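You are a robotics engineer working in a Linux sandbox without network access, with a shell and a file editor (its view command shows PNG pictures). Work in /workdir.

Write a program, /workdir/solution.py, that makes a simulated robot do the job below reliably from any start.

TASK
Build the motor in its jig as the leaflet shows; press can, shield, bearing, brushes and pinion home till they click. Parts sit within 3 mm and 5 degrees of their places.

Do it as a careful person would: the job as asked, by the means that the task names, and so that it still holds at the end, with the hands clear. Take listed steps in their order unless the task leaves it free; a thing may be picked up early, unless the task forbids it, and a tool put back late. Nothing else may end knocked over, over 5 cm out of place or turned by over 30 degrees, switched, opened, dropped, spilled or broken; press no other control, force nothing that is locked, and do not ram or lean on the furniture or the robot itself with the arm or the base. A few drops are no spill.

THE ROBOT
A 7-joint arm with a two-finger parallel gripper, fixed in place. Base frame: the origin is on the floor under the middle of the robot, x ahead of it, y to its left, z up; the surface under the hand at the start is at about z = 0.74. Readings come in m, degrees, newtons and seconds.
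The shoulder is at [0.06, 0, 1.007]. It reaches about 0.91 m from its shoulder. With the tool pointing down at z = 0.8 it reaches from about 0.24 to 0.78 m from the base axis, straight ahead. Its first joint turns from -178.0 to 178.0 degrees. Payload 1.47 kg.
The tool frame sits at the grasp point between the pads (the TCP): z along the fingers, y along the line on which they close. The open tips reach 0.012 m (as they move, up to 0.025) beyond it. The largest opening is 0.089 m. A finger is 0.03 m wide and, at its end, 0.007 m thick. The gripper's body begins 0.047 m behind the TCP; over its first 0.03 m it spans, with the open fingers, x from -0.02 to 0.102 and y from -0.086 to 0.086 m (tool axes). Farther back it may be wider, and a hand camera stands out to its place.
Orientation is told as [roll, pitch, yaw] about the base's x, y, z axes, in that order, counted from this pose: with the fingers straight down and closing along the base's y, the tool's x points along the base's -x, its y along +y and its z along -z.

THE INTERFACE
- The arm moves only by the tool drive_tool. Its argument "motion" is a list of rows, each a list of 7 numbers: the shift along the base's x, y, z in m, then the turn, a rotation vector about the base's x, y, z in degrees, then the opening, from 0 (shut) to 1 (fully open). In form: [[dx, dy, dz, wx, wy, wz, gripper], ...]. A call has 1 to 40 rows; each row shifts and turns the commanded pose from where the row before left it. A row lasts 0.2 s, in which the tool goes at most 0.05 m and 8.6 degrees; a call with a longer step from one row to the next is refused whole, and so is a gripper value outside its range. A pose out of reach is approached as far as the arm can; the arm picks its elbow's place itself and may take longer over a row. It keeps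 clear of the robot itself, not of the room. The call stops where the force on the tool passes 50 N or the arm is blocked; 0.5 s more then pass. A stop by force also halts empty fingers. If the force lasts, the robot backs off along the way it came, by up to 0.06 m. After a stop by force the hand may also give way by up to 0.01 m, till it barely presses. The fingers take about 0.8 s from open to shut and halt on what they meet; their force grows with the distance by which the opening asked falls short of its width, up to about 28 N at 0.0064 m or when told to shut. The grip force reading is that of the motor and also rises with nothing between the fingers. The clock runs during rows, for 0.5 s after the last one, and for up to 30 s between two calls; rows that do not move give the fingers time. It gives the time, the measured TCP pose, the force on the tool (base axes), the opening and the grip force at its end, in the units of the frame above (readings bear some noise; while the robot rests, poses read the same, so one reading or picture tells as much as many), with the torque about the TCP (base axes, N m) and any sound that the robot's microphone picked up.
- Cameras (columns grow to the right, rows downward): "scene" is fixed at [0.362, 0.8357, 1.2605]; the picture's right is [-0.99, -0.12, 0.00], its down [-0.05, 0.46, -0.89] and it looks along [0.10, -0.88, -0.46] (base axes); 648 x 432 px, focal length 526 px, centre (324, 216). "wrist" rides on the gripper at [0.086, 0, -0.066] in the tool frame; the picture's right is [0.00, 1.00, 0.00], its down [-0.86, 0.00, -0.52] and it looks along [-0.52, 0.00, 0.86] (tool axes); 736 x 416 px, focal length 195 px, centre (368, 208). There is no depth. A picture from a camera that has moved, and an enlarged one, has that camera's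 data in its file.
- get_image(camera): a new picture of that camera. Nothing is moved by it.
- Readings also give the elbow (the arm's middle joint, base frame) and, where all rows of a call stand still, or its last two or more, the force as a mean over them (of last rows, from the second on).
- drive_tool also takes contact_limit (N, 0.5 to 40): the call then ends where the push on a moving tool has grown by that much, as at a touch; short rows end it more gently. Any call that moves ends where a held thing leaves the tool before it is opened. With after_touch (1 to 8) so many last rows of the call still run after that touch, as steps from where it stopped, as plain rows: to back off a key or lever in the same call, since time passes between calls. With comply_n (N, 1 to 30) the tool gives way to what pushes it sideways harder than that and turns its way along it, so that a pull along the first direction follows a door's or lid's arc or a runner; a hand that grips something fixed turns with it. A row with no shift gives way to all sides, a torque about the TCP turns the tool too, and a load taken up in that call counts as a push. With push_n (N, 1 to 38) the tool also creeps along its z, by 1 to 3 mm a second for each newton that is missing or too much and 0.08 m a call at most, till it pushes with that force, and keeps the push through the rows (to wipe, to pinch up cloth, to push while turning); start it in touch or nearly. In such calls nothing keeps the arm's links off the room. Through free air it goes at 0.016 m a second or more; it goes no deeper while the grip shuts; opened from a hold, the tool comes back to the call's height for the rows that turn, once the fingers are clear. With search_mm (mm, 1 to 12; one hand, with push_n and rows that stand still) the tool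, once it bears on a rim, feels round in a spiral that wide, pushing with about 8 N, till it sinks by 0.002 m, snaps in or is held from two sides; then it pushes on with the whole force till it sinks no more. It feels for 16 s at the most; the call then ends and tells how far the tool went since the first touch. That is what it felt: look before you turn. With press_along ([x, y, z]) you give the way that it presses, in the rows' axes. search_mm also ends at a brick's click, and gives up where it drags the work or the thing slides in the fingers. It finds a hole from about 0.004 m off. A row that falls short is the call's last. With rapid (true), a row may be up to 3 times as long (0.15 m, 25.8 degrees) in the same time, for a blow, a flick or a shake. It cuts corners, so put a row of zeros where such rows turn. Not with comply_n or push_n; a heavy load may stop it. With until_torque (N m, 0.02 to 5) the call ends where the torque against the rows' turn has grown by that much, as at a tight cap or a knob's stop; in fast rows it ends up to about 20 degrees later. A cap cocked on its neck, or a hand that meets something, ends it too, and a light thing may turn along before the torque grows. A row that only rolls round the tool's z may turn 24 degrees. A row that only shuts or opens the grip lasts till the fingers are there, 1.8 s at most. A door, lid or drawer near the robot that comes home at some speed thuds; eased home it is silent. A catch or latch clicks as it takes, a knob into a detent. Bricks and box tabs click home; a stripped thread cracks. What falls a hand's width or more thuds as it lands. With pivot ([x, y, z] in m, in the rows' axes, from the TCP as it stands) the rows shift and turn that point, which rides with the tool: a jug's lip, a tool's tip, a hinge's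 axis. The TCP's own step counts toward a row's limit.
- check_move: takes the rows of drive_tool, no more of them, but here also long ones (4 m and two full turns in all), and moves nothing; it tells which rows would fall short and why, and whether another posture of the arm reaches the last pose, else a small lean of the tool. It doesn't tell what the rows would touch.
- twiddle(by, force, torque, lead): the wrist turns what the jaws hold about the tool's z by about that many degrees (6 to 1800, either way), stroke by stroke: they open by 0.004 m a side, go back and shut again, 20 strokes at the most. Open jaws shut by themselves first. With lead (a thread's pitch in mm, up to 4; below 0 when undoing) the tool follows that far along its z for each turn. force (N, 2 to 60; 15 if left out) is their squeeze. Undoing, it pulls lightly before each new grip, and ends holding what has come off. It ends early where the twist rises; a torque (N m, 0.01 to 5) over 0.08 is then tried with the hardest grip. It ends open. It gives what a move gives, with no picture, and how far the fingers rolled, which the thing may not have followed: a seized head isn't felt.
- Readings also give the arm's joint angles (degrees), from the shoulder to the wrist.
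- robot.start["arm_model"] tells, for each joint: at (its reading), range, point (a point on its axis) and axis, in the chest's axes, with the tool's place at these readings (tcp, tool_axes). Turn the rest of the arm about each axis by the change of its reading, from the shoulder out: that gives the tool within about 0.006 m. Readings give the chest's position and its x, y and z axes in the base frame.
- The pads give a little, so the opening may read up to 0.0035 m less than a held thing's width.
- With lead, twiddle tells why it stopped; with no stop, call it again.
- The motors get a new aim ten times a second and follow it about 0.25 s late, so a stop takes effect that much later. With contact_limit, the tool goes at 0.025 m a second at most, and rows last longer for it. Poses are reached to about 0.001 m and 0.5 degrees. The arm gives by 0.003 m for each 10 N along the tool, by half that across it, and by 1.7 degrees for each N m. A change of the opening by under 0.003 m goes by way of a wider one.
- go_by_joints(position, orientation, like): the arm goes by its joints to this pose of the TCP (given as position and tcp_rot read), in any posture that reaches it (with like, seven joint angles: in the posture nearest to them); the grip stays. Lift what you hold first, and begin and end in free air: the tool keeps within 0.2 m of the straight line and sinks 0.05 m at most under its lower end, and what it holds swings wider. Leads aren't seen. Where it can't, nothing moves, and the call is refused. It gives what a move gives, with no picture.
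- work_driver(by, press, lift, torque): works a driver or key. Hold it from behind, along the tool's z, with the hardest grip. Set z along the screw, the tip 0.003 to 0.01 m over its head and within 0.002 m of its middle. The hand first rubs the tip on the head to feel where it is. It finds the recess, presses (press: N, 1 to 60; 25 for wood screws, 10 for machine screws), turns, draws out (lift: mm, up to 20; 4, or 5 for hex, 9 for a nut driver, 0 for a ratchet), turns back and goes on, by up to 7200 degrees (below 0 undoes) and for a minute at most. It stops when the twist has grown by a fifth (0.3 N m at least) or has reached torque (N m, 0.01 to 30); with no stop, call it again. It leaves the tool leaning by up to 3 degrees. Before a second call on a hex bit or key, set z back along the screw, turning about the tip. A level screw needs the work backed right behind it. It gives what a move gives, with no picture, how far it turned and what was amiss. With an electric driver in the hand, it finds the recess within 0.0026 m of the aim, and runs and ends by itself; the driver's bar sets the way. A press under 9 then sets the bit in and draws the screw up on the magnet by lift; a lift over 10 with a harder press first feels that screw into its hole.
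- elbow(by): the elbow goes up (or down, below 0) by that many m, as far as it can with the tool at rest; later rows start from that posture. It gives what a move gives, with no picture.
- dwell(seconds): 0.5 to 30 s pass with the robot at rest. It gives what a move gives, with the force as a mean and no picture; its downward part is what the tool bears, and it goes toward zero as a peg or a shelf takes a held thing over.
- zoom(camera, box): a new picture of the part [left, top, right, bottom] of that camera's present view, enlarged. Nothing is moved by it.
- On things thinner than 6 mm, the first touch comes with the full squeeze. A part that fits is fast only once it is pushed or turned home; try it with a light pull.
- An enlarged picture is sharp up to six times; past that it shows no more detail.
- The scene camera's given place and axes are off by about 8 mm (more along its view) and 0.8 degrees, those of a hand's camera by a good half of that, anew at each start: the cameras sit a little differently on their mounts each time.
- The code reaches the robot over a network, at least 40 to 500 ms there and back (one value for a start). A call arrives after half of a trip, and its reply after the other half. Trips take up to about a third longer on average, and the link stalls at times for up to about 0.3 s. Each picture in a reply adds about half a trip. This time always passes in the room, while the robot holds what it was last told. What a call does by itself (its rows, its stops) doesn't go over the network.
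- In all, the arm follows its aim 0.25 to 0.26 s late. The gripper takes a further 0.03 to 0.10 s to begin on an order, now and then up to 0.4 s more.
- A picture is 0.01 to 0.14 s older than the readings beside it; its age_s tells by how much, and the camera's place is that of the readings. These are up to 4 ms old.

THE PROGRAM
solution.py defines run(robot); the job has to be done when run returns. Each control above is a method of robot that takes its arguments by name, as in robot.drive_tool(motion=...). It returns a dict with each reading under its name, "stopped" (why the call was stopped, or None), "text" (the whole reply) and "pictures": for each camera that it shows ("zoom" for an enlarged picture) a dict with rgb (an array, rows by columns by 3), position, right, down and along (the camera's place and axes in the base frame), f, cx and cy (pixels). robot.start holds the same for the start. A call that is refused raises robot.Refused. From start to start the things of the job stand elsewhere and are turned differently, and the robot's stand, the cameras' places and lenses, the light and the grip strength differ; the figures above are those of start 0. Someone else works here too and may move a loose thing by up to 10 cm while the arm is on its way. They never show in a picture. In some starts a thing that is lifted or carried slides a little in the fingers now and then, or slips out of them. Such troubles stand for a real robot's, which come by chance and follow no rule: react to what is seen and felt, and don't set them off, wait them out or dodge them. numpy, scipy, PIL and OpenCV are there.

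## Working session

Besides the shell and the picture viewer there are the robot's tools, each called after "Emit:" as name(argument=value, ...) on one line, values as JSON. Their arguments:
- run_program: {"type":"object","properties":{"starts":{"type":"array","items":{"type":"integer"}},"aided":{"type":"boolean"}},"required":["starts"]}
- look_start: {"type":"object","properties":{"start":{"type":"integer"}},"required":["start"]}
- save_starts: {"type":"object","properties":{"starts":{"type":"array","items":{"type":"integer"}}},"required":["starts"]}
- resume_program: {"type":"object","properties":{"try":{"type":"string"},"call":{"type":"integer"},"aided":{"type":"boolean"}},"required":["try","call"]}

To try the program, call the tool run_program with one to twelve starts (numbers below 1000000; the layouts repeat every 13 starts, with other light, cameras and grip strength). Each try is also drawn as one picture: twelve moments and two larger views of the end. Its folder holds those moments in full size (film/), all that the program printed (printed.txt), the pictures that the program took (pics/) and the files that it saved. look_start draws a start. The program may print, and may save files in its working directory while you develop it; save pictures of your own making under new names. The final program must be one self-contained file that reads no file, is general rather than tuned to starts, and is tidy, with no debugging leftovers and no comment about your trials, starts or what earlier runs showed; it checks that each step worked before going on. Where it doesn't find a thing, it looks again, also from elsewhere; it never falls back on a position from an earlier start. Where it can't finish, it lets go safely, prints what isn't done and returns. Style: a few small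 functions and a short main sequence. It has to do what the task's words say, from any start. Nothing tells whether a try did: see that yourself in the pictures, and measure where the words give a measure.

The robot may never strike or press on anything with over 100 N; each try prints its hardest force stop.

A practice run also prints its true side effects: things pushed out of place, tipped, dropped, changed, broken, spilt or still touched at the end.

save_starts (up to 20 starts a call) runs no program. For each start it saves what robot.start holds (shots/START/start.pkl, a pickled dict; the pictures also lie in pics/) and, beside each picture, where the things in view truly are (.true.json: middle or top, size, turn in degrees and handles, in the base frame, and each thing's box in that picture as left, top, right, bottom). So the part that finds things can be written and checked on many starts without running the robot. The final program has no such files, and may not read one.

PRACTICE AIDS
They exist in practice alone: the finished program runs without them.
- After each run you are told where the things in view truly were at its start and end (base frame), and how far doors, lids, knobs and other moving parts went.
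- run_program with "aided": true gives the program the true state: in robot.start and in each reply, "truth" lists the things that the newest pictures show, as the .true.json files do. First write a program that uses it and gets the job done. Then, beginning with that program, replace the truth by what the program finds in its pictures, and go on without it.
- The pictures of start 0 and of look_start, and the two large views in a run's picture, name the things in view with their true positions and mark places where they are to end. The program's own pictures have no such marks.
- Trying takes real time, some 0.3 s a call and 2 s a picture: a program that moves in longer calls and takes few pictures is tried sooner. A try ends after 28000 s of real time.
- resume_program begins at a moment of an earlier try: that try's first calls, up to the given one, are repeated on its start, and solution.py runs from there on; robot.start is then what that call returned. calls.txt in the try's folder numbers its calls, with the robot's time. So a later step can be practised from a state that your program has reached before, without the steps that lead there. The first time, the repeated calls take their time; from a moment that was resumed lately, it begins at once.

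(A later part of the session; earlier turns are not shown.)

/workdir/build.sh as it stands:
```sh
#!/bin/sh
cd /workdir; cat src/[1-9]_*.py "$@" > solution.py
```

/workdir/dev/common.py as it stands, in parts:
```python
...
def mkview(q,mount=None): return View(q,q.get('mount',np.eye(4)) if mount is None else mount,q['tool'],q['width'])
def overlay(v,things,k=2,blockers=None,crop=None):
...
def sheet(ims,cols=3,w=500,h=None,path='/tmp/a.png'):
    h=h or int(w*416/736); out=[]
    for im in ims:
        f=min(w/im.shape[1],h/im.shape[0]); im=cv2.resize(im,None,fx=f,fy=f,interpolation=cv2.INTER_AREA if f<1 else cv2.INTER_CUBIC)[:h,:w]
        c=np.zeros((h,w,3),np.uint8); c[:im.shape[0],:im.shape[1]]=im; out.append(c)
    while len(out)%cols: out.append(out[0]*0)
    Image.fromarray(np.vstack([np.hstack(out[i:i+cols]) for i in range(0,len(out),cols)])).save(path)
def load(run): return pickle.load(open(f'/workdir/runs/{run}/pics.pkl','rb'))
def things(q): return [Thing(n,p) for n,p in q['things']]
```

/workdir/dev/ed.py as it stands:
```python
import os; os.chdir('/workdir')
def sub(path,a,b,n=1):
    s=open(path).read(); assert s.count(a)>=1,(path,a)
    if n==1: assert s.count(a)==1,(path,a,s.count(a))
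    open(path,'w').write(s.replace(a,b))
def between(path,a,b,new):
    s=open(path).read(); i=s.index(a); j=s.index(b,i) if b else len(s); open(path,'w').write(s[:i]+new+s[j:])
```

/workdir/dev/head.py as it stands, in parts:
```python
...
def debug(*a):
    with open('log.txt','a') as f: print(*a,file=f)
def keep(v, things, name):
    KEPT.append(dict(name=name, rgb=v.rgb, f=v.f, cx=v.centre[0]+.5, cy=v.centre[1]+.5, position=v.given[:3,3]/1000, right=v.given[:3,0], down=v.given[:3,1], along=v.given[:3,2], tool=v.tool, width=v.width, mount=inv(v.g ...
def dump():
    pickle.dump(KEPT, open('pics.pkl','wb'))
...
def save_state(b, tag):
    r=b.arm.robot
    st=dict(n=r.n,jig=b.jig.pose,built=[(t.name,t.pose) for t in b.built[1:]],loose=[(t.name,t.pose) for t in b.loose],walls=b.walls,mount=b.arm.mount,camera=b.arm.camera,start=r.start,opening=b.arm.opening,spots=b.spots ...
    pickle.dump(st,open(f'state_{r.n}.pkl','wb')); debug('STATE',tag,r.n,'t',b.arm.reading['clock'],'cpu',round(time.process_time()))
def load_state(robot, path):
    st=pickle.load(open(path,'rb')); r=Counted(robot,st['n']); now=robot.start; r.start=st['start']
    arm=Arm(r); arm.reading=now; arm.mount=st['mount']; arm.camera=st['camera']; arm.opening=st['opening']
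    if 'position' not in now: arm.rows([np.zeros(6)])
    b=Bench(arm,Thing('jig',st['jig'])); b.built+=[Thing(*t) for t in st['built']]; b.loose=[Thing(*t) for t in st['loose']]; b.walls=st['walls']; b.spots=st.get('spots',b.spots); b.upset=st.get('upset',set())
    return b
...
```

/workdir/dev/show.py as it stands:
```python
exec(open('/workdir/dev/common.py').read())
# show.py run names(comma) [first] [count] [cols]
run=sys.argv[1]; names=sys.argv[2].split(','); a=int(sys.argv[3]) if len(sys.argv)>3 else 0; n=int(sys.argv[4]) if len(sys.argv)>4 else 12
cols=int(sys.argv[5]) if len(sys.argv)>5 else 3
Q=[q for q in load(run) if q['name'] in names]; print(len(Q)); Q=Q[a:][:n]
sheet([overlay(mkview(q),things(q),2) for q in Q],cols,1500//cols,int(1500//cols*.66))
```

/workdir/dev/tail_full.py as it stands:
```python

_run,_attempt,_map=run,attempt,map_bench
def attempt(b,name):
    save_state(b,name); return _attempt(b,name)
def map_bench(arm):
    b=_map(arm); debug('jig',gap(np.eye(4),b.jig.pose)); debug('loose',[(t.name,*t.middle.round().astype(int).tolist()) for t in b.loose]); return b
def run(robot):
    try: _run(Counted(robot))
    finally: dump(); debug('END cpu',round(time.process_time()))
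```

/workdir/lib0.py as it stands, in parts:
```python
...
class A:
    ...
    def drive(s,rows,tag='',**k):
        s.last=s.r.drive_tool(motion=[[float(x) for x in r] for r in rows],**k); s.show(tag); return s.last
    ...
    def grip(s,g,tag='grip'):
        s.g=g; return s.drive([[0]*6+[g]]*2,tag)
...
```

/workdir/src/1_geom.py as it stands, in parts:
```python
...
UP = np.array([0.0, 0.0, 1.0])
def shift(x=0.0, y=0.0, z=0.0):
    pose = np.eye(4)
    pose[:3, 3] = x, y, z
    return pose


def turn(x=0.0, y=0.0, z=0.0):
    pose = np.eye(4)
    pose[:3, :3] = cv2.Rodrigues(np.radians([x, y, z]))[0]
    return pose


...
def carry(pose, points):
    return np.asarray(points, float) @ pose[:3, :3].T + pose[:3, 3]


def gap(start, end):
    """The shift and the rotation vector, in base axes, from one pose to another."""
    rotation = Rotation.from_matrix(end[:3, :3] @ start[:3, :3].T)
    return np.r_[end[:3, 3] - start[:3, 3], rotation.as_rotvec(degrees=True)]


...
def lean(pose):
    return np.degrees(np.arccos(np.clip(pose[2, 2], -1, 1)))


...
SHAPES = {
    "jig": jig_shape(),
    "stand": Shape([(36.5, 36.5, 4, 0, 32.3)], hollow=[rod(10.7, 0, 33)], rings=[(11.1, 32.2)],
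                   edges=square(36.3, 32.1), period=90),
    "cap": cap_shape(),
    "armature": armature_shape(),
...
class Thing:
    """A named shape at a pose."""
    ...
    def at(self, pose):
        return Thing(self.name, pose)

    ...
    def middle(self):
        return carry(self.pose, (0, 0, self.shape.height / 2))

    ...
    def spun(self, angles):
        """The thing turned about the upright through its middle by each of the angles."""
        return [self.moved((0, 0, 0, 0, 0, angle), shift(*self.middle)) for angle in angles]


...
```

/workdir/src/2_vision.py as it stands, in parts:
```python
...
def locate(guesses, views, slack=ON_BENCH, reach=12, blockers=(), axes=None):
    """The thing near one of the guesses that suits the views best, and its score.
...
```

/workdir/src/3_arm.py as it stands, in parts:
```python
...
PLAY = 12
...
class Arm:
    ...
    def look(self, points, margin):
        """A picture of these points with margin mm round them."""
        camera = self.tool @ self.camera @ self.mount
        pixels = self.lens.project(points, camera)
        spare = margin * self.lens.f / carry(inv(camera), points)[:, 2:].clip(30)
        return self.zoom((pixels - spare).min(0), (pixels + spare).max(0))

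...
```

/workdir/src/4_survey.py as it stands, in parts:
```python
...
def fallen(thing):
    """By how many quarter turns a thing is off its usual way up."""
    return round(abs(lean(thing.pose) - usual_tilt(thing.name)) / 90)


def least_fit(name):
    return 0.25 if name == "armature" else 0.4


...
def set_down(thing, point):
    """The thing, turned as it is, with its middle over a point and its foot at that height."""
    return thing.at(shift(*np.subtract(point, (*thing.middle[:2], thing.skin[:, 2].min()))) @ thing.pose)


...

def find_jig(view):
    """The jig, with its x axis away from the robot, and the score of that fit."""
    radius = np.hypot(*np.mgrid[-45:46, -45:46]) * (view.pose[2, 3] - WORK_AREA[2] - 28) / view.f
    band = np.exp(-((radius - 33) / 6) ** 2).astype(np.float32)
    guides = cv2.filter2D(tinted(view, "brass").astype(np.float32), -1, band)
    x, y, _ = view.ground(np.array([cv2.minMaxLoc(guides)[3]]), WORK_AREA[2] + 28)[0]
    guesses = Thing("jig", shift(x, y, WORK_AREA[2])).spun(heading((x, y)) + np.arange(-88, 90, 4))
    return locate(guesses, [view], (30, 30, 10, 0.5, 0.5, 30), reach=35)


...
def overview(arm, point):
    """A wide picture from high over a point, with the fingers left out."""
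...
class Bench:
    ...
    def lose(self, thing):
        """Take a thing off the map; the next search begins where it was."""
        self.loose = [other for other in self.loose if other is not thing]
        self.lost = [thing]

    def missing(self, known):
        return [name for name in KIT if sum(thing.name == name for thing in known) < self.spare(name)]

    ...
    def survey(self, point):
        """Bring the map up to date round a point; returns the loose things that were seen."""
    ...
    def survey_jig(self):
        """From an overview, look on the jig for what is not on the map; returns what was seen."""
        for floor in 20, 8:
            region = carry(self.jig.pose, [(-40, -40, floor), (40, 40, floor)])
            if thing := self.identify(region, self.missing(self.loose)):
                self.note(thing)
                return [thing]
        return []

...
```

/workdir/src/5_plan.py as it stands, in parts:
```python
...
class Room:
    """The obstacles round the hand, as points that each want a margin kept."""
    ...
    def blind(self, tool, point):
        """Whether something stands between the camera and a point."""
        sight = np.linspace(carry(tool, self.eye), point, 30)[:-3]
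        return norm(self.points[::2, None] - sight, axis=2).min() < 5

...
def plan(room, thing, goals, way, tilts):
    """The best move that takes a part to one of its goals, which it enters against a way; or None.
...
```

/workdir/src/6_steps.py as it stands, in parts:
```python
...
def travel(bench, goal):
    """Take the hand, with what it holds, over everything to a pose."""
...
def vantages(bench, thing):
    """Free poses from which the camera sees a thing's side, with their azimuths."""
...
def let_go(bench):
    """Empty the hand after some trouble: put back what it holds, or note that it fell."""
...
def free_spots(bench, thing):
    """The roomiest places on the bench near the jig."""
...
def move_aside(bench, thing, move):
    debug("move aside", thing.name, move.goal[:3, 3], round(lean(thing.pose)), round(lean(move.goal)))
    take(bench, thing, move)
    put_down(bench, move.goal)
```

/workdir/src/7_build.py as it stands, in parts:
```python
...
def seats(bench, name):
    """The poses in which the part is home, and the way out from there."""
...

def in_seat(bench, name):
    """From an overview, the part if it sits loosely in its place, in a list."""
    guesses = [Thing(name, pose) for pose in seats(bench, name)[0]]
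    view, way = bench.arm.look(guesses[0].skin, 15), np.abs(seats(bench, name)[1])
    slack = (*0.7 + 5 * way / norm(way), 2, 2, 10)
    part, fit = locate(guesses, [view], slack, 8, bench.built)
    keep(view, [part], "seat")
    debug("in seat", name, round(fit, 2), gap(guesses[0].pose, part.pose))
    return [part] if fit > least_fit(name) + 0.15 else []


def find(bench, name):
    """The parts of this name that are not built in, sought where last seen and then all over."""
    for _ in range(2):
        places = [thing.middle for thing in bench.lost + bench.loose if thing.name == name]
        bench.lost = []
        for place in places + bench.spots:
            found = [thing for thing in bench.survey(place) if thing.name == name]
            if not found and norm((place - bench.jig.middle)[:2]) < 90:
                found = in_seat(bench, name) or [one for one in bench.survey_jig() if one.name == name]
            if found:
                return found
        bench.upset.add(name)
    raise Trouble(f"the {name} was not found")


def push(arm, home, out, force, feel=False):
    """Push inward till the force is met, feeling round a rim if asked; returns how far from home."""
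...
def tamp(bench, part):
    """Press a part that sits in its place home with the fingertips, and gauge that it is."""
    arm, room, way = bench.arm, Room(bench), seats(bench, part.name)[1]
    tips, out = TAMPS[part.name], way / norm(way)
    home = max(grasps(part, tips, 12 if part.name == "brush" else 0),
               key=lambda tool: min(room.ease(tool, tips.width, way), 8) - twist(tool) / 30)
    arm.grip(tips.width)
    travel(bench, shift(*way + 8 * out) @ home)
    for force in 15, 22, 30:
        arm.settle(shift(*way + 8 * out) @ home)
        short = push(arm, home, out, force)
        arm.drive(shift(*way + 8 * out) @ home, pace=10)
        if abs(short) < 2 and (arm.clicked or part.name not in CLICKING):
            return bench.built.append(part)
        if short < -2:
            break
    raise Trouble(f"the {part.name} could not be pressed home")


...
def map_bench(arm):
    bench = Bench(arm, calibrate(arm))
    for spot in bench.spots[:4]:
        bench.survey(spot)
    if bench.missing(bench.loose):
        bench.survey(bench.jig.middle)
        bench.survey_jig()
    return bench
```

View /workdir/runs/024_start19/film.png

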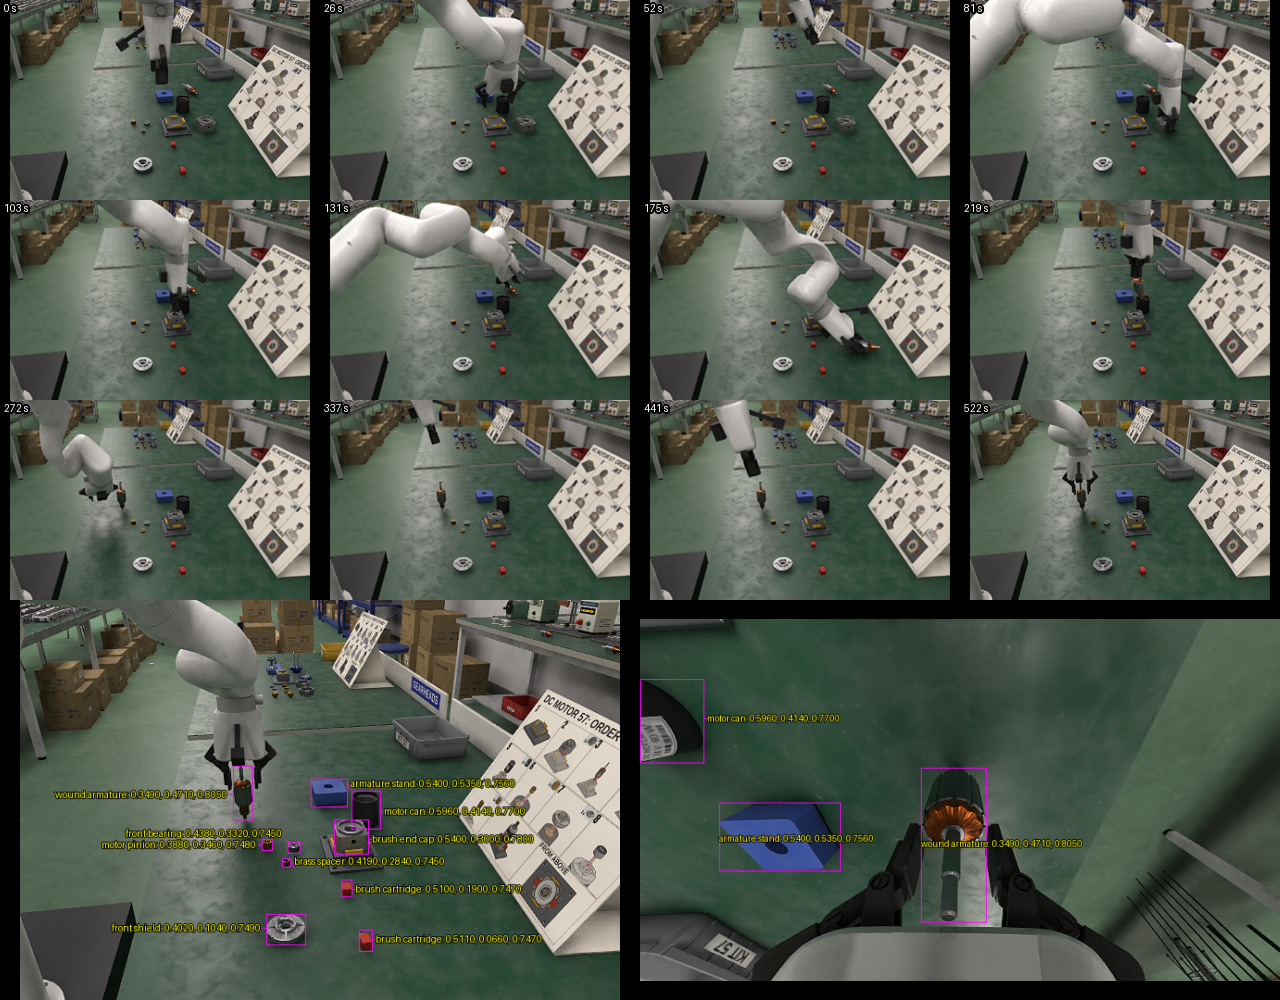

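```bash
cd /workdir; python3 dev/show.py 024_start19 confirm,sight,seat,id 0 12 4
```

```text
39
```

View /tmp/a.png

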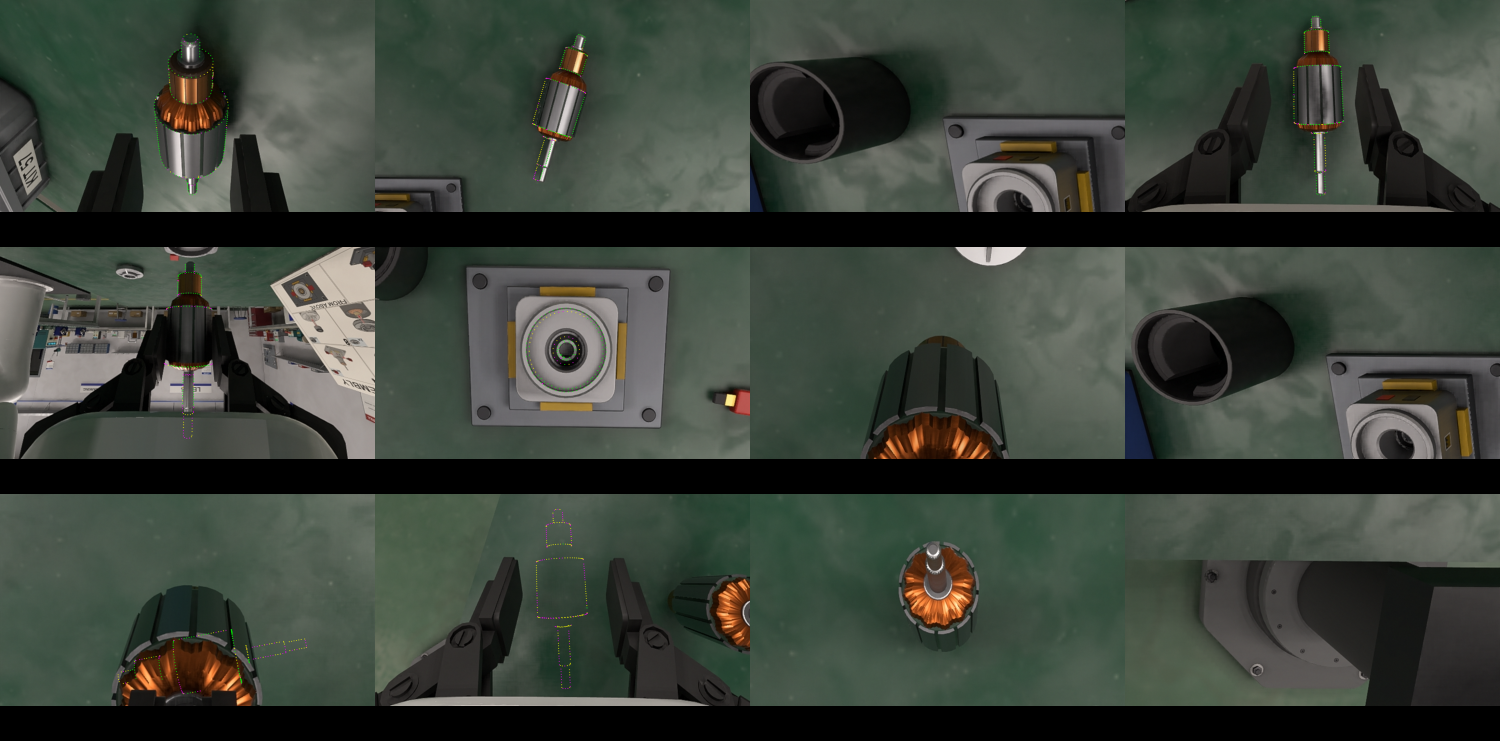

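```bash
cd /workdir; python3 - <<'EOF'
exec(open('/workdir/dev/common.py').read())
Q=[q for q in load('024_start19') if q['name'] in('confirm','sight','id')]
sheet([overlay(mkview(Q[i]),things(Q[i]),4,crop=40) for i in (1,3,4)],3,500,800)
for i in (1,3): print(Q[i]['things'][0][1])
EOF
```

```text
[[  0.    -0.32  -0.95 712.93]
 [ -0.    -0.95   0.32 120.77]
 [ -1.     0.    -0.   757.47]
 [  0.     0.     0.     1.  ]]
[[ -0.    -0.28  -0.96 711.87]
 [  0.    -0.96   0.28 120.99]
 [ -1.    -0.     0.   757.44]
 [  0.     0.     0.     1.  ]]
```

View /tmp/a.png

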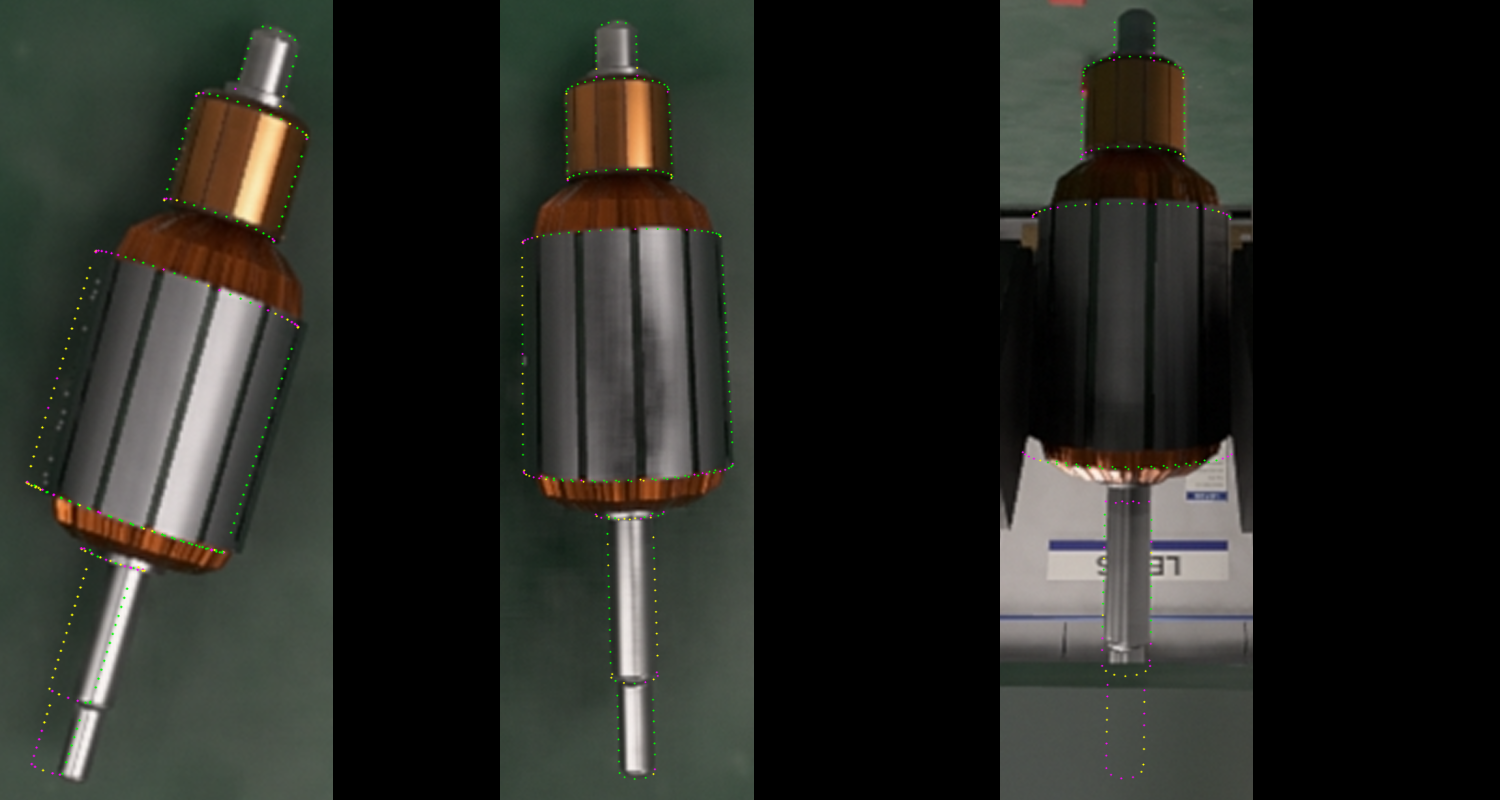

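```bash
cd /workdir; python3 - <<'EOF'
exec(open('/workdir/dev/ed.py').read())
p='src/7_build.py'
sub(p,'''    arm.grip(tips.width)
''','''    if part.name == "armature":
        home = home @ shift(y=3.7)  # one fingertip bears on the shaft's end, which would part the two
    arm.grip(tips.width)
''')
sub(p,'''        short = push(arm, home, out, force)
        arm.drive(shift(*way + 8 * out) @ home, pace=10)
''','''        short = push(arm, home, out, force)
        if short < -2:
            arm.grip(tips.width + PLAY)
        arm.drive(shift(*way + 8 * out) @ home, pace=10)
''')
between(p,'def in_seat','def find','''def in_seat(bench, name):
    """Look at the part's place from the side; returns the part, in a list, if it sits loosely there."""
    poses, way = seats(bench, name)
    guesses, slack = [Thing(name, pose) for pose in poses], (*0.7 + 5 * np.abs(way) / norm(way), 2, 2, 10)
    room = Room(bench)
    for _, tool in vantages(bench, guesses[0]):
        if not room.blind(tool, carry(poses[0], (0, 0, 0 if name == "brush" else SHAPES[name].height))):
            travel(bench, tool)
            view = bench.arm.look(guesses[0].skin, 15)
            part, fit = locate(guesses, [view], slack, 8, bench.built)
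            keep(view, [part], "seat")
            debug("in seat", name, round(fit, 2), gap(guesses[0].pose, part.pose))
            return [part] if fit > least_fit(name) + 0.1 else []
    return []


''')
sub(p,'''found = in_seat(bench, name) or [one for one in bench.survey_jig() if one.name == name]''','''found = in_seat(bench, name) or [one for one in bench.survey_jig() if one.name == name]''')
p='src/4_survey.py'
sub(p,'''        """From an overview, look on the jig for what is not on the map; returns what was seen."""
''','''        """Look on the jig for what is not on the map; returns what was seen."""
        overview(self.arm, self.jig.pose[:3, 3])
''')
sub('src/7_build.py','''        bench.survey(bench.jig.middle)
        bench.survey_jig()''','''        bench.survey(bench.jig.middle)
    if bench.missing(bench.loose):
        bench.survey_jig()''')
EOF
cat > dev/tail_x.py <<'EOF'

def tip(b,thing):
    def goals(hold):
        turned=[thing.at(thing.pose @ turn(*a*hold[1,:3])) for a in (90,-90)]
        want=(lambda p: fallen(p)>fallen(thing)) if thing.name!='brush' else (lambda p: lean(p.pose)<5)
        return [one.pose for part in turned if want(part) for one in set_down(part,spot+drop*UP).spun(range(0,360,45))]
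    for spot,drop in itertools.product([np.r_[thing.middle[:2],b.level]]+free_spots(b,thing),(0,7,14)):
        if move:=plan(Room(b,thing),thing,goals,60*UP,(58,32)):
            return move_aside(b,thing,move)
    debug('no tip',thing.name)
def run(robot):
    b=load_state(robot,'/workdir/runs/021_start13/state_44.pkl')
    try:
        for name in ('shield','pinion','spacer','brush','can','cap'):
            try:
                b.upset.add(name)
                t=find(b,name)[0]; tip(b,t); t=[t for t in b.loose if t.name==name][-1]; b.lose(t)
                debug('FOUND',[(t.name,t.middle,lean(t.pose)) for t in b.survey(t.middle)])
            except Trouble as e: debug('TROUBLE',e); let_go(b)
            save_state(b,name)
    finally: dump()
EOF
./build.sh dev/head.py dev/tail_x.py
```

```text
(no output)
```

Emit:
resume_program(try="021_start13", call=44)

```text
start 13: the program ran to its end; ended at 366 s after 141 calls; force stops 0; side effects: none; picture: runs/025_start13/film.png
truly, at the start (base frame, m): brush end cap middle [0.704, 0.183, 0.76], turned 150.0 degrees; wound armature middle [0.467, 0.084, 0.759], turned 46.0 degrees; brass spacer middle [0.382, 0.28, 0.745], turned -165.0 degrees; motor can middle [0.449, 0.202, 0.77], turned 42.0 degrees; front shield middle [0.574, 0.235, 0.749], turned -38.0 degrees; front bearing middle [0.683, -0.131, 0.745], turned 128.0 degrees; brush cartridge middle [0.568, -0.07, 0.747], turned -30.0 degrees; brush cartridge middle [0.491, -0.025, 0.747], turned -23.0 degrees; motor pinion middle [0.642, 0.107, 0.748], turned 71.0 degrees; armature stand middle [0.54, 0.335, 0.756], turned -90.0 degrees
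truly, at the end (base frame, m): brush end cap middle [0.705, 0.183, 0.768], turned -165.0 degrees; wound armature middle [0.467, 0.084, 0.759], turned 46.0 degrees; brass spacer middle [0.389, 0.294, 0.745], turned 46.0 degrees; motor can middle [0.451, 0.202, 0.769], turned 177.0 degrees; front shield middle [0.575, 0.235, 0.769], turned -23.0 degrees; front bearing middle [0.683, -0.131, 0.745], turned 128.0 degrees; brush cartridge middle [0.567, -0.07, 0.755], turned 105.0 degrees; brush cartridge middle [0.491, -0.025, 0.747], turned -23.0 degrees; motor pinion middle [0.642, 0.108, 0.749], turned -141.0 degrees; leaflet middle [0.868, 0.114, 0.873], turned -92.0 degrees; armature stand middle [0.54, 0.335, 0.756], turned -90.0 degrees
```

```bash
cd /workdir; cat runs/025_start13/log.txt | sed 's/the force on the tool changed.*/force/' | grep -v "None 0.0 \|brass 0.0 \|red 0.0 " | cut -c1-250; python3 dev/show.py 025_start13 id 0 12 4
```

```text
move aside shield [571.59 226.78 768.7 ] 0 90
confirm shield 0.84 [-0.95 -0.86 -0.17  0.    0.    0.01]
grip shield 56.8 tilt 58 [-0.52  0.05  0.13  0.13 -0.07 -0.01]
   [58] STOP stopped in row 16: force
  id shield 90 0.54 None 0.43 50
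FOUND [('brush', array([568.04, -69.71, 747.81]), np.float64(89.99924475203271)), ('cap', array([704.83, 183.63, 760.3 ]), np.float64(0.008876190536423337)), ('pinion', array([642.57, 106.63, 748.31]), np.float64(0.00324256475711821)), ('can', array(
STATE shield 65 t 114.3 cpu 2
move aside pinion [637.56 112.87 763.7 ] 0 90
confirm pinion 0.75 [-0.75 -0.16  0.01  0.   -0.    3.91]
grip pinion 18.3 tilt 58 [ 0.03  0.43 -0.19  0.    0.11 -0.27]
  id pinion 90 0.78 brass 0.51 25
FOUND [('bearing', array([ 683.2 , -130.55,  745.8 ]), np.float64(0.002477643619457714)), ('brush', array([568.04, -69.71, 747.81]), np.float64(89.99924475203271)), ('cap', array([704.83, 183.63, 760.3 ]), np.float64(0.008876190536423337)), ('brush',
STATE pinion 86 t 165.2 cpu 5
move aside spacer [379.99 276.66 761.26] 0 90
confirm spacer 0.87 [-0.96 -0.73  0.08  0.   -0.   -0.  ]
grip spacer 13.9 tilt 58 [ 0.09 -0.08 -0.04  0.01 -0.05 -0.22]
  id spacer 0 0.93 brass 0.76 18
  id spacer 180 0.91 brass 0.6 18
  id pinion 90 0.44 brass 0.35 18
  id pinion 180 0.45 brass 0.36 18
FOUND [('can', array([450.02, 202.63, 770.34]), np.float64(0.05721581127078698)), ('armature', array([467.52,  84.55, 758.88]), np.float64(89.99711264300541)), ('brush', array([491.43, -24.79, 747.8 ]), np.float64(90.0074135239348)), ('stand', array(
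STATE spacer 105 t 210.0 cpu 8
  id pinion 90 0.54 brass 0.31 31
move aside brush [568.04 -69.71 754.3 ] 90 0
confirm brush 0.62 [-0.72  0.75 -0.02 -0.    0.01 -0.51]
grip brush 14.9 tilt 58 [ 0.14  0.01  0.04 -0.03 -0.05  0.11]
  id brush 0 0.51 red 0.41 20
  id brush 180 0.56 red 0.45 20
FOUND [('bearing', array([ 683.2 , -130.55,  745.8 ]), np.float64(0.002477643619457714)), ('cap', array([704.83, 183.63, 760.3 ]), np.float64(0.008876190536423337)), ('can', array([450.02, 202.63, 770.34]), np.float64(0.05721581127078698)), ('armatur
STATE brush 134 t 263.6 cpu 10
  id pinion 90 0.68 brass 0.4 30
  id brush 0 0.76 red 0.54 37
  id brush 90 0.6 red 0.54 37
  id brush 180 0.53 red 0.38 37
move aside can [448.56 172.67 768.7 ] 0 90
confirm can 0.75 [-1.   -0.44 -0.01 -0.   -0.01  0.07]
grip can 56.6 tilt 58 [ 0.14 -0.27  0.36  0.04 -0.03  0.05]
   [151] STOP stopped in row 16: force
FOUND [('stand', array([540.2 , 335.8 , 756.37]), np.float64(0.04121002158011568)), ('armature', array([467.52,  84.55, 758.88]), np.float64(89.99711264300541)), ('brush', array([491.43, -24.79, 747.8 ]), np.float64(90.0074135239348)), ('shield', arr
STATE can 160 t 313.6 cpu 13
move aside cap [710.03 164.31 768.3 ] 0 90
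confirm cap 0.78 [-0.76 -0.41 -0.13 -0.01 -0.01 -0.01]
grip cap 56.1 tilt 58 [-0.13  0.24 -0.6  -0.03  0.15  0.21]
   [176] STOP stopped in row 16: force
  id cap 90 0.61 None 0.49 69
FOUND [('bearing', array([ 683.2 , -130.55,  745.8 ]), np.float64(0.002477643619457714)), ('shield', array([572.96, 236.33, 768.7 ]), np.float64(90.02138200893613)), ('pinion', array([636.79,  98.58, 749.62]), np.float64(89.99896474558824)), ('brush'
STATE cap 185 t 363.8 cpu 17
10
```

View /tmp/a.png

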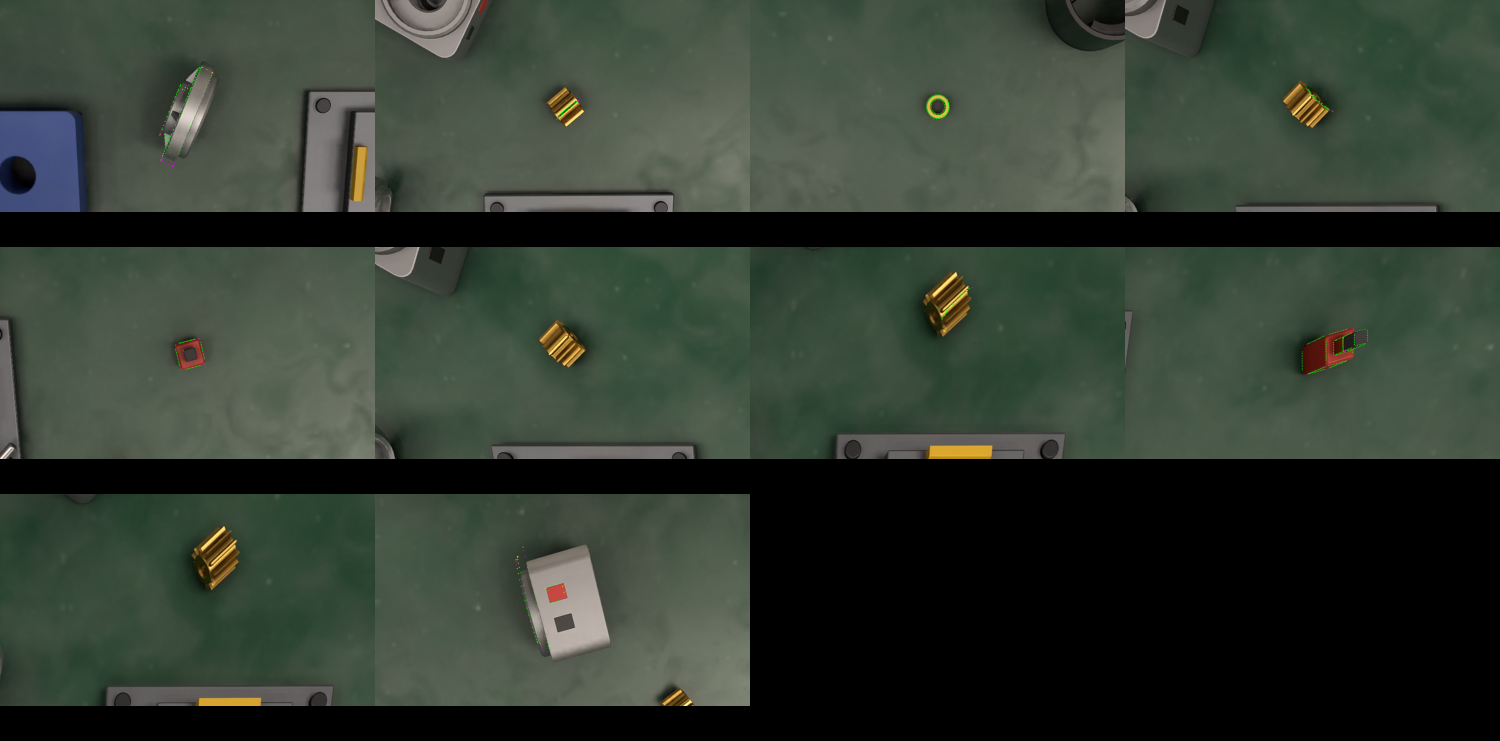

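```bash
cd /workdir; ./build.sh dev/head.py dev/tail_full.py
```

```text
(no output)
```

Emit:
run_program(starts=[20,21,22,23,24,25,32,26])

```text
start 20: the program ran to its end; ended at 560 s after 299 calls; force stops 0; side effects: none; picture: runs/026_start20/film.png
truly, at the start (base frame, m): brush end cap middle [0.443, 0.261, 0.76], turned -125.0 degrees; wound armature middle [0.59, 0.342, 0.759], turned -43.0 degrees; brass spacer middle [0.67, -0.012, 0.745], turned 16.0 degrees; motor can middle [0.735, 0.329, 0.77], turned 138.0 degrees; front shield middle [0.476, 0.152, 0.749], turned 74.0 degrees; front bearing middle [0.734, -0.083, 0.745], turned 144.0 degrees; brush cartridge middle [0.526, 0.061, 0.747], turned 32.0 degrees; brush cartridge middle [0.442, 0.05, 0.747], turned -30.0 degrees; motor pinion middle [0.682, 0.164, 0.748], turned 8.0 degrees
truly, at the end (base frame, m): brush end cap middle [0.59, 0.2, 0.78], turned -90.0 degrees; wound armature middle [0.59, 0.2, 0.827], turned -15.0 degrees; motor can middle [0.59, 0.2, 0.824], turned -90.0 degrees; front shield middle [0.59, 0.2, 0.859], turned 0.0 degrees; front bearing middle [0.59, 0.2, 0.868], turned -111.0 degrees; brush cartridge middle [0.59, 0.231, 0.783], turned -180.0 degrees; brush cartridge middle [0.59, 0.169, 0.783], turned 0.0 degrees; motor pinion middle [0.59, 0.2, 0.886], turned 61.0 degrees; armature stand middle [0.59, 0.435, 0.756], turned -90.0 degrees; leaflet middle [0.926, 0.159, 0.873], turned -92.0 degrees
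a move was stopped in row 7: the held thing left the tool; the commanded pose is now the measured one

start 21: the program ran to its end; ended at 470 s after 250 calls; force stops 0; side effects: none; picture: runs/026_start21/film.png
truly, at the start (base frame, m): brush end cap middle [0.42, 0.236, 0.76], turned 106.0 degrees; wound armature middle [0.328, 0.356, 0.759], turned -49.0 degrees; brass spacer middle [0.647, 0.28, 0.745], turned -53.0 degrees; motor can middle [0.694, 0.141, 0.77], turned -99.0 degrees; front shield middle [0.628, -0.024, 0.749], turned -35.0 degrees; front bearing middle [0.455, 0.107, 0.745], turned -55.0 degrees; brush cartridge middle [0.381, 0.135, 0.747], turned -26.0 degrees; brush cartridge middle [0.554, 0.079, 0.747], turned -16.0 degrees; motor pinion middle [0.575, -0.102, 0.748], turned -170.0 degrees
truly, at the end (base frame, m): brush end cap middle [0.54, 0.2, 0.78], turned 90.0 degrees; wound armature middle [0.54, 0.2, 0.827], turned -36.0 degrees; motor can middle [0.54, 0.2, 0.824], turned -91.0 degrees; front shield middle [0.54, 0.2, 0.859], turned 0.0 degrees; front bearing middle [0.54, 0.2, 0.868], turned 50.0 degrees; brush cartridge middle [0.54, 0.23, 0.783], turned -180.0 degrees; brush cartridge middle [0.54, 0.169, 0.783], turned 0.0 degrees; motor pinion middle [0.54, 0.2, 0.886], turned -87.0 degrees; armature stand middle [0.54, 0.435, 0.756], turned -90.0 degrees; leaflet middle [0.878, 0.07, 0.873], turned -83.0 degrees

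start 22: the program ran to its end; ended at 463 s after 226 calls; force stops 0; side effects: none; picture: runs/026_start22/film.png
truly, at the start (base frame, m): brush end cap middle [0.675, 0.322, 0.76], turned 169.0 degrees; wound armature middle [0.799, 0.411, 0.759], turned -81.0 degrees; brass spacer middle [0.579, -0.012, 0.745], turned 7.0 degrees; motor can middle [0.514, 0.263, 0.77], turned -172.0 degrees; front shield middle [0.806, 0.135, 0.749], turned -63.0 degrees; front bearing middle [0.417, 0.168, 0.745], turned -8.0 degrees; brush cartridge middle [0.723, 0.209, 0.747], turned 30.0 degrees; brush cartridge middle [0.498, 0.018, 0.747], turned 34.0 degrees; motor pinion middle [0.549, 0.162, 0.748], turned -26.0 degrees
truly, at the end (base frame, m): brush end cap middle [0.64, 0.2, 0.78], turned 90.0 degrees; wound armature middle [0.64, 0.2, 0.827], turned -3.0 degrees; motor can middle [0.64, 0.2, 0.824], turned -51.0 degrees; front shield middle [0.64, 0.2, 0.859], turned 0.0 degrees; front bearing middle [0.64, 0.2, 0.868], turned 97.0 degrees; brush cartridge middle [0.64, 0.23, 0.783], turned -180.0 degrees; brush cartridge middle [0.64, 0.169, 0.783], turned 0.0 degrees; motor pinion middle [0.64, 0.2, 0.886], turned 121.0 degrees; armature stand middle [0.64, 0.435, 0.756], turned -90.0 degrees; leaflet middle [0.99, 0.255, 0.873], turned -90.0 degrees

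start 23: the program ran to its end; ended at 612 s after 303 calls; force stops 0; side effects: none; picture: runs/026_start23/film.png
truly, at the start (base frame, m): brush end cap middle [0.423, 0.375, 0.76], turned -73.0 degrees; wound armature middle [0.66, 0.425, 0.759], turned 153.0 degrees; brass spacer middle [0.621, 0.14, 0.745], turned -177.0 degrees; motor can middle [0.675, 0.287, 0.77], turned -24.0 degrees; front shield middle [0.416, 0.217, 0.749], turned 10.0 degrees; front bearing middle [0.492, -0.003, 0.745], turned -7.0 degrees; brush cartridge middle [0.54, 0.16, 0.747], turned 3.0 degrees; brush cartridge middle [0.518, 0.088, 0.747], turned -8.0 degrees; motor pinion middle [0.678, 0.133, 0.748], turned -140.0 degrees
truly, at the end (base frame, m): brush end cap middle [0.54, 0.3, 0.78], turned 90.0 degrees; wound armature middle [0.54, 0.3, 0.827], turned -7.0 degrees; motor can middle [0.54, 0.3, 0.824], turned -90.0 degrees; front shield middle [0.54, 0.3, 0.859], turned 89.0 degrees; front bearing middle [0.54, 0.3, 0.868], turned 113.0 degrees; brush cartridge middle [0.54, 0.331, 0.783], turned 180.0 degrees; brush cartridge middle [0.54, 0.269, 0.783], turned 0.0 degrees; motor pinion middle [0.54, 0.3, 0.886], turned -61.0 degrees; armature stand middle [0.54, 0.535, 0.756], turned -90.0 degrees; leaflet middle [0.864, 0.36, 0.873], turned -82.0 degrees

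start 24: the program ran to its end; ended at 607 s after 340 calls; force stops 0; side effects: none; picture: runs/026_start24/film.png
truly, at the start (base frame, m): brush end cap middle [0.406, 0.1, 0.76], turned 171.0 degrees; wound armature middle [0.685, 0.473, 0.759], turned -1.0 degrees; brass spacer middle [0.546, 0.447, 0.745], turned -148.0 degrees; motor can middle [0.685, 0.33, 0.77], turned 17.0 degrees; front shield middle [0.623, 0.1, 0.749], turned 81.0 degrees; front bearing middle [0.6, 0.002, 0.745], turned 12.0 degrees; brush cartridge middle [0.402, 0.296, 0.747], turned 45.0 degrees; brush cartridge middle [0.413, 0.182, 0.747], turned -41.0 degrees; motor pinion middle [0.47, 0.232, 0.748], turned 100.0 degrees; armature stand middle [0.54, 0.535, 0.756], turned -90.0 degrees
truly, at the end (base frame, m): brush end cap middle [0.54, 0.3, 0.78], turned 90.0 degrees; wound armature middle [0.54, 0.301, 0.827], turned -120.0 degrees; motor can middle [0.54, 0.301, 0.824], turned -91.0 degrees; front shield middle [0.54, 0.301, 0.859], turned 89.0 degrees; front bearing middle [0.54, 0.301, 0.868], turned 131.0 degrees; brush cartridge middle [0.54, 0.27, 0.783], turned 0.0 degrees; brush cartridge middle [0.54, 0.331, 0.783], turned -180.0 degrees; motor pinion middle [0.54, 0.301, 0.886], turned 118.0 degrees; armature stand middle [0.54, 0.535, 0.756], turned -90.0 degrees; leaflet middle [0.858, 0.316, 0.873], turned -97.0 degrees
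the cap is no longer where it was
a move was stopped in row 7: the held thing left the tool; the commanded pose is now the measured one
a move was stopped in row 14: the held thing left the tool; the commanded pose is now the measured one
a move was stopped in row 13: the held thing left the tool; the commanded pose is now the measured one

start 25: the program ran to its end; ended at 492 s after 283 calls; force stops 0; side effects: none; picture: runs/026_start25/film.png
truly, at the start (base frame, m): brush end cap middle [0.462, 0.334, 0.76], turned -98.0 degrees; wound armature middle [0.652, 0.25, 0.759], turned 93.0 degrees; brass spacer middle [0.669, 0.089, 0.745], turned -69.0 degrees; motor can middle [0.712, 0.387, 0.77], turned 140.0 degrees; front shield middle [0.71, 0.165, 0.749], turned -116.0 degrees; front bearing middle [0.277, 0.131, 0.745], turned -58.0 degrees; brush cartridge middle [0.505, 0.063, 0.747], turned -20.0 degrees; brush cartridge middle [0.48, -0.013, 0.747], turned 0.0 degrees; motor pinion middle [0.549, 0.089, 0.748], turned 24.0 degrees
truly, at the end (base frame, m): brush end cap middle [0.54, 0.2, 0.78], turned 90.0 degrees; wound armature middle [0.54, 0.2, 0.827], turned 97.0 degrees; motor can middle [0.54, 0.2, 0.825], turned -90.0 degrees; front shield middle [0.54, 0.2, 0.86], turned 90.0 degrees; front bearing middle [0.54, 0.2, 0.869], turned 47.0 degrees; brush cartridge middle [0.54, 0.23, 0.783], turned -180.0 degrees; brush cartridge middle [0.54, 0.169, 0.783], turned 0.0 degrees; motor pinion middle [0.54, 0.2, 0.886], turned 92.0 degrees; armature stand middle [0.54, 0.435, 0.756], turned -90.0 degrees; leaflet middle [0.887, 0.237, 0.873], turned -88.0 degrees

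start 32: the program ran to its end; ended at 552 s after 259 calls; force stops 0; side effects: none; picture: runs/026_start32/film.png
truly, at the start (base frame, m): brush end cap middle [0.649, 0.271, 0.76], turned -86.0 degrees; wound armature middle [0.674, 0.591, 0.759], turned -162.0 degrees; brass spacer middle [0.419, 0.284, 0.745], turned 50.0 degrees; motor can middle [0.596, 0.414, 0.77], turned -122.0 degrees; front shield middle [0.402, 0.104, 0.749], turned -138.0 degrees; front bearing middle [0.438, 0.332, 0.745], turned 103.0 degrees; brush cartridge middle [0.51, 0.19, 0.747], turned -7.0 degrees; brush cartridge middle [0.511, 0.066, 0.747], turned 4.0 degrees; motor pinion middle [0.388, 0.346, 0.748], turned 157.0 degrees
truly, at the end (base frame, m): brush end cap middle [0.54, 0.3, 0.78], turned 90.0 degrees; wound armature middle [0.541, 0.3, 0.827], turned -66.0 degrees; brass spacer middle [0.419, 0.284, 0.745], turned 50.0 degrees; motor can middle [0.596, 0.414, 0.77], turned -122.0 degrees; front shield middle [0.402, 0.104, 0.749], turned -138.0 degrees; front bearing middle [0.438, 0.332, 0.745], turned 103.0 degrees; brush cartridge middle [0.54, 0.33, 0.783], turned -180.0 degrees; motor pinion middle [0.388, 0.346, 0.748], turned 157.0 degrees; armature stand middle [0.54, 0.535, 0.756], turned -90.0 degrees; leaflet middle [0.875, 0.2, 0.873], turned -95.0 degrees
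the armature is no longer where it was
it cannot be seen which way the can faces
it cannot be seen which way the can faces
it cannot be seen which way the can faces
it cannot be seen which way the can faces
it cannot be seen which way the can faces
it cannot be seen which way the can faces
it cannot be seen which way the can faces
it cannot be seen which way the can faces
it cannot be seen which way the can faces
it cannot be seen which way the can faces
the can could not be fitted; not fitted: can, spacer, shield, bearing, pinion

start 26: the program ran to its end; ended at 529 s after 286 calls; force stops 0; side effects: none; picture: runs/026_start26/film.png
truly, at the start (base frame, m): brush end cap middle [0.704, 0.183, 0.76], turned 150.0 degrees; wound armature middle [0.467, 0.084, 0.759], turned 46.0 degrees; brass spacer middle [0.382, 0.28, 0.745], turned -165.0 degrees; motor can middle [0.449, 0.202, 0.77], turned 42.0 degrees; front shield middle [0.574, 0.235, 0.749], turned -38.0 degrees; front bearing middle [0.683, -0.131, 0.745], turned 128.0 degrees; brush cartridge middle [0.568, -0.07, 0.747], turned -30.0 degrees; brush cartridge middle [0.491, -0.025, 0.747], turned -23.0 degrees; motor pinion middle [0.642, 0.107, 0.748], turned 71.0 degrees; armature stand middle [0.54, 0.335, 0.756], turned -90.0 degrees
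truly, at the end (base frame, m): brush end cap middle [0.54, 0.1, 0.78], turned 90.0 degrees; wound armature middle [0.54, 0.1, 0.827], turned -96.0 degrees; motor can middle [0.54, 0.1, 0.824], turned -90.0 degrees; front shield middle [0.54, 0.1, 0.859], turned 0.0 degrees; front bearing middle [0.54, 0.1, 0.868], turned -129.0 degrees; brush cartridge middle [0.54, 0.069, 0.783], turned 0.0 degrees; brush cartridge middle [0.54, 0.13, 0.783], turned -180.0 degrees; motor pinion middle [0.54, 0.1, 0.886], turned 92.0 degrees; armature stand middle [0.54, 0.335, 0.756], turned -90.0 degrees; leaflet middle [0.868, 0.114, 0.873], turned -92.0 degrees
the brush is no longer where it was
```

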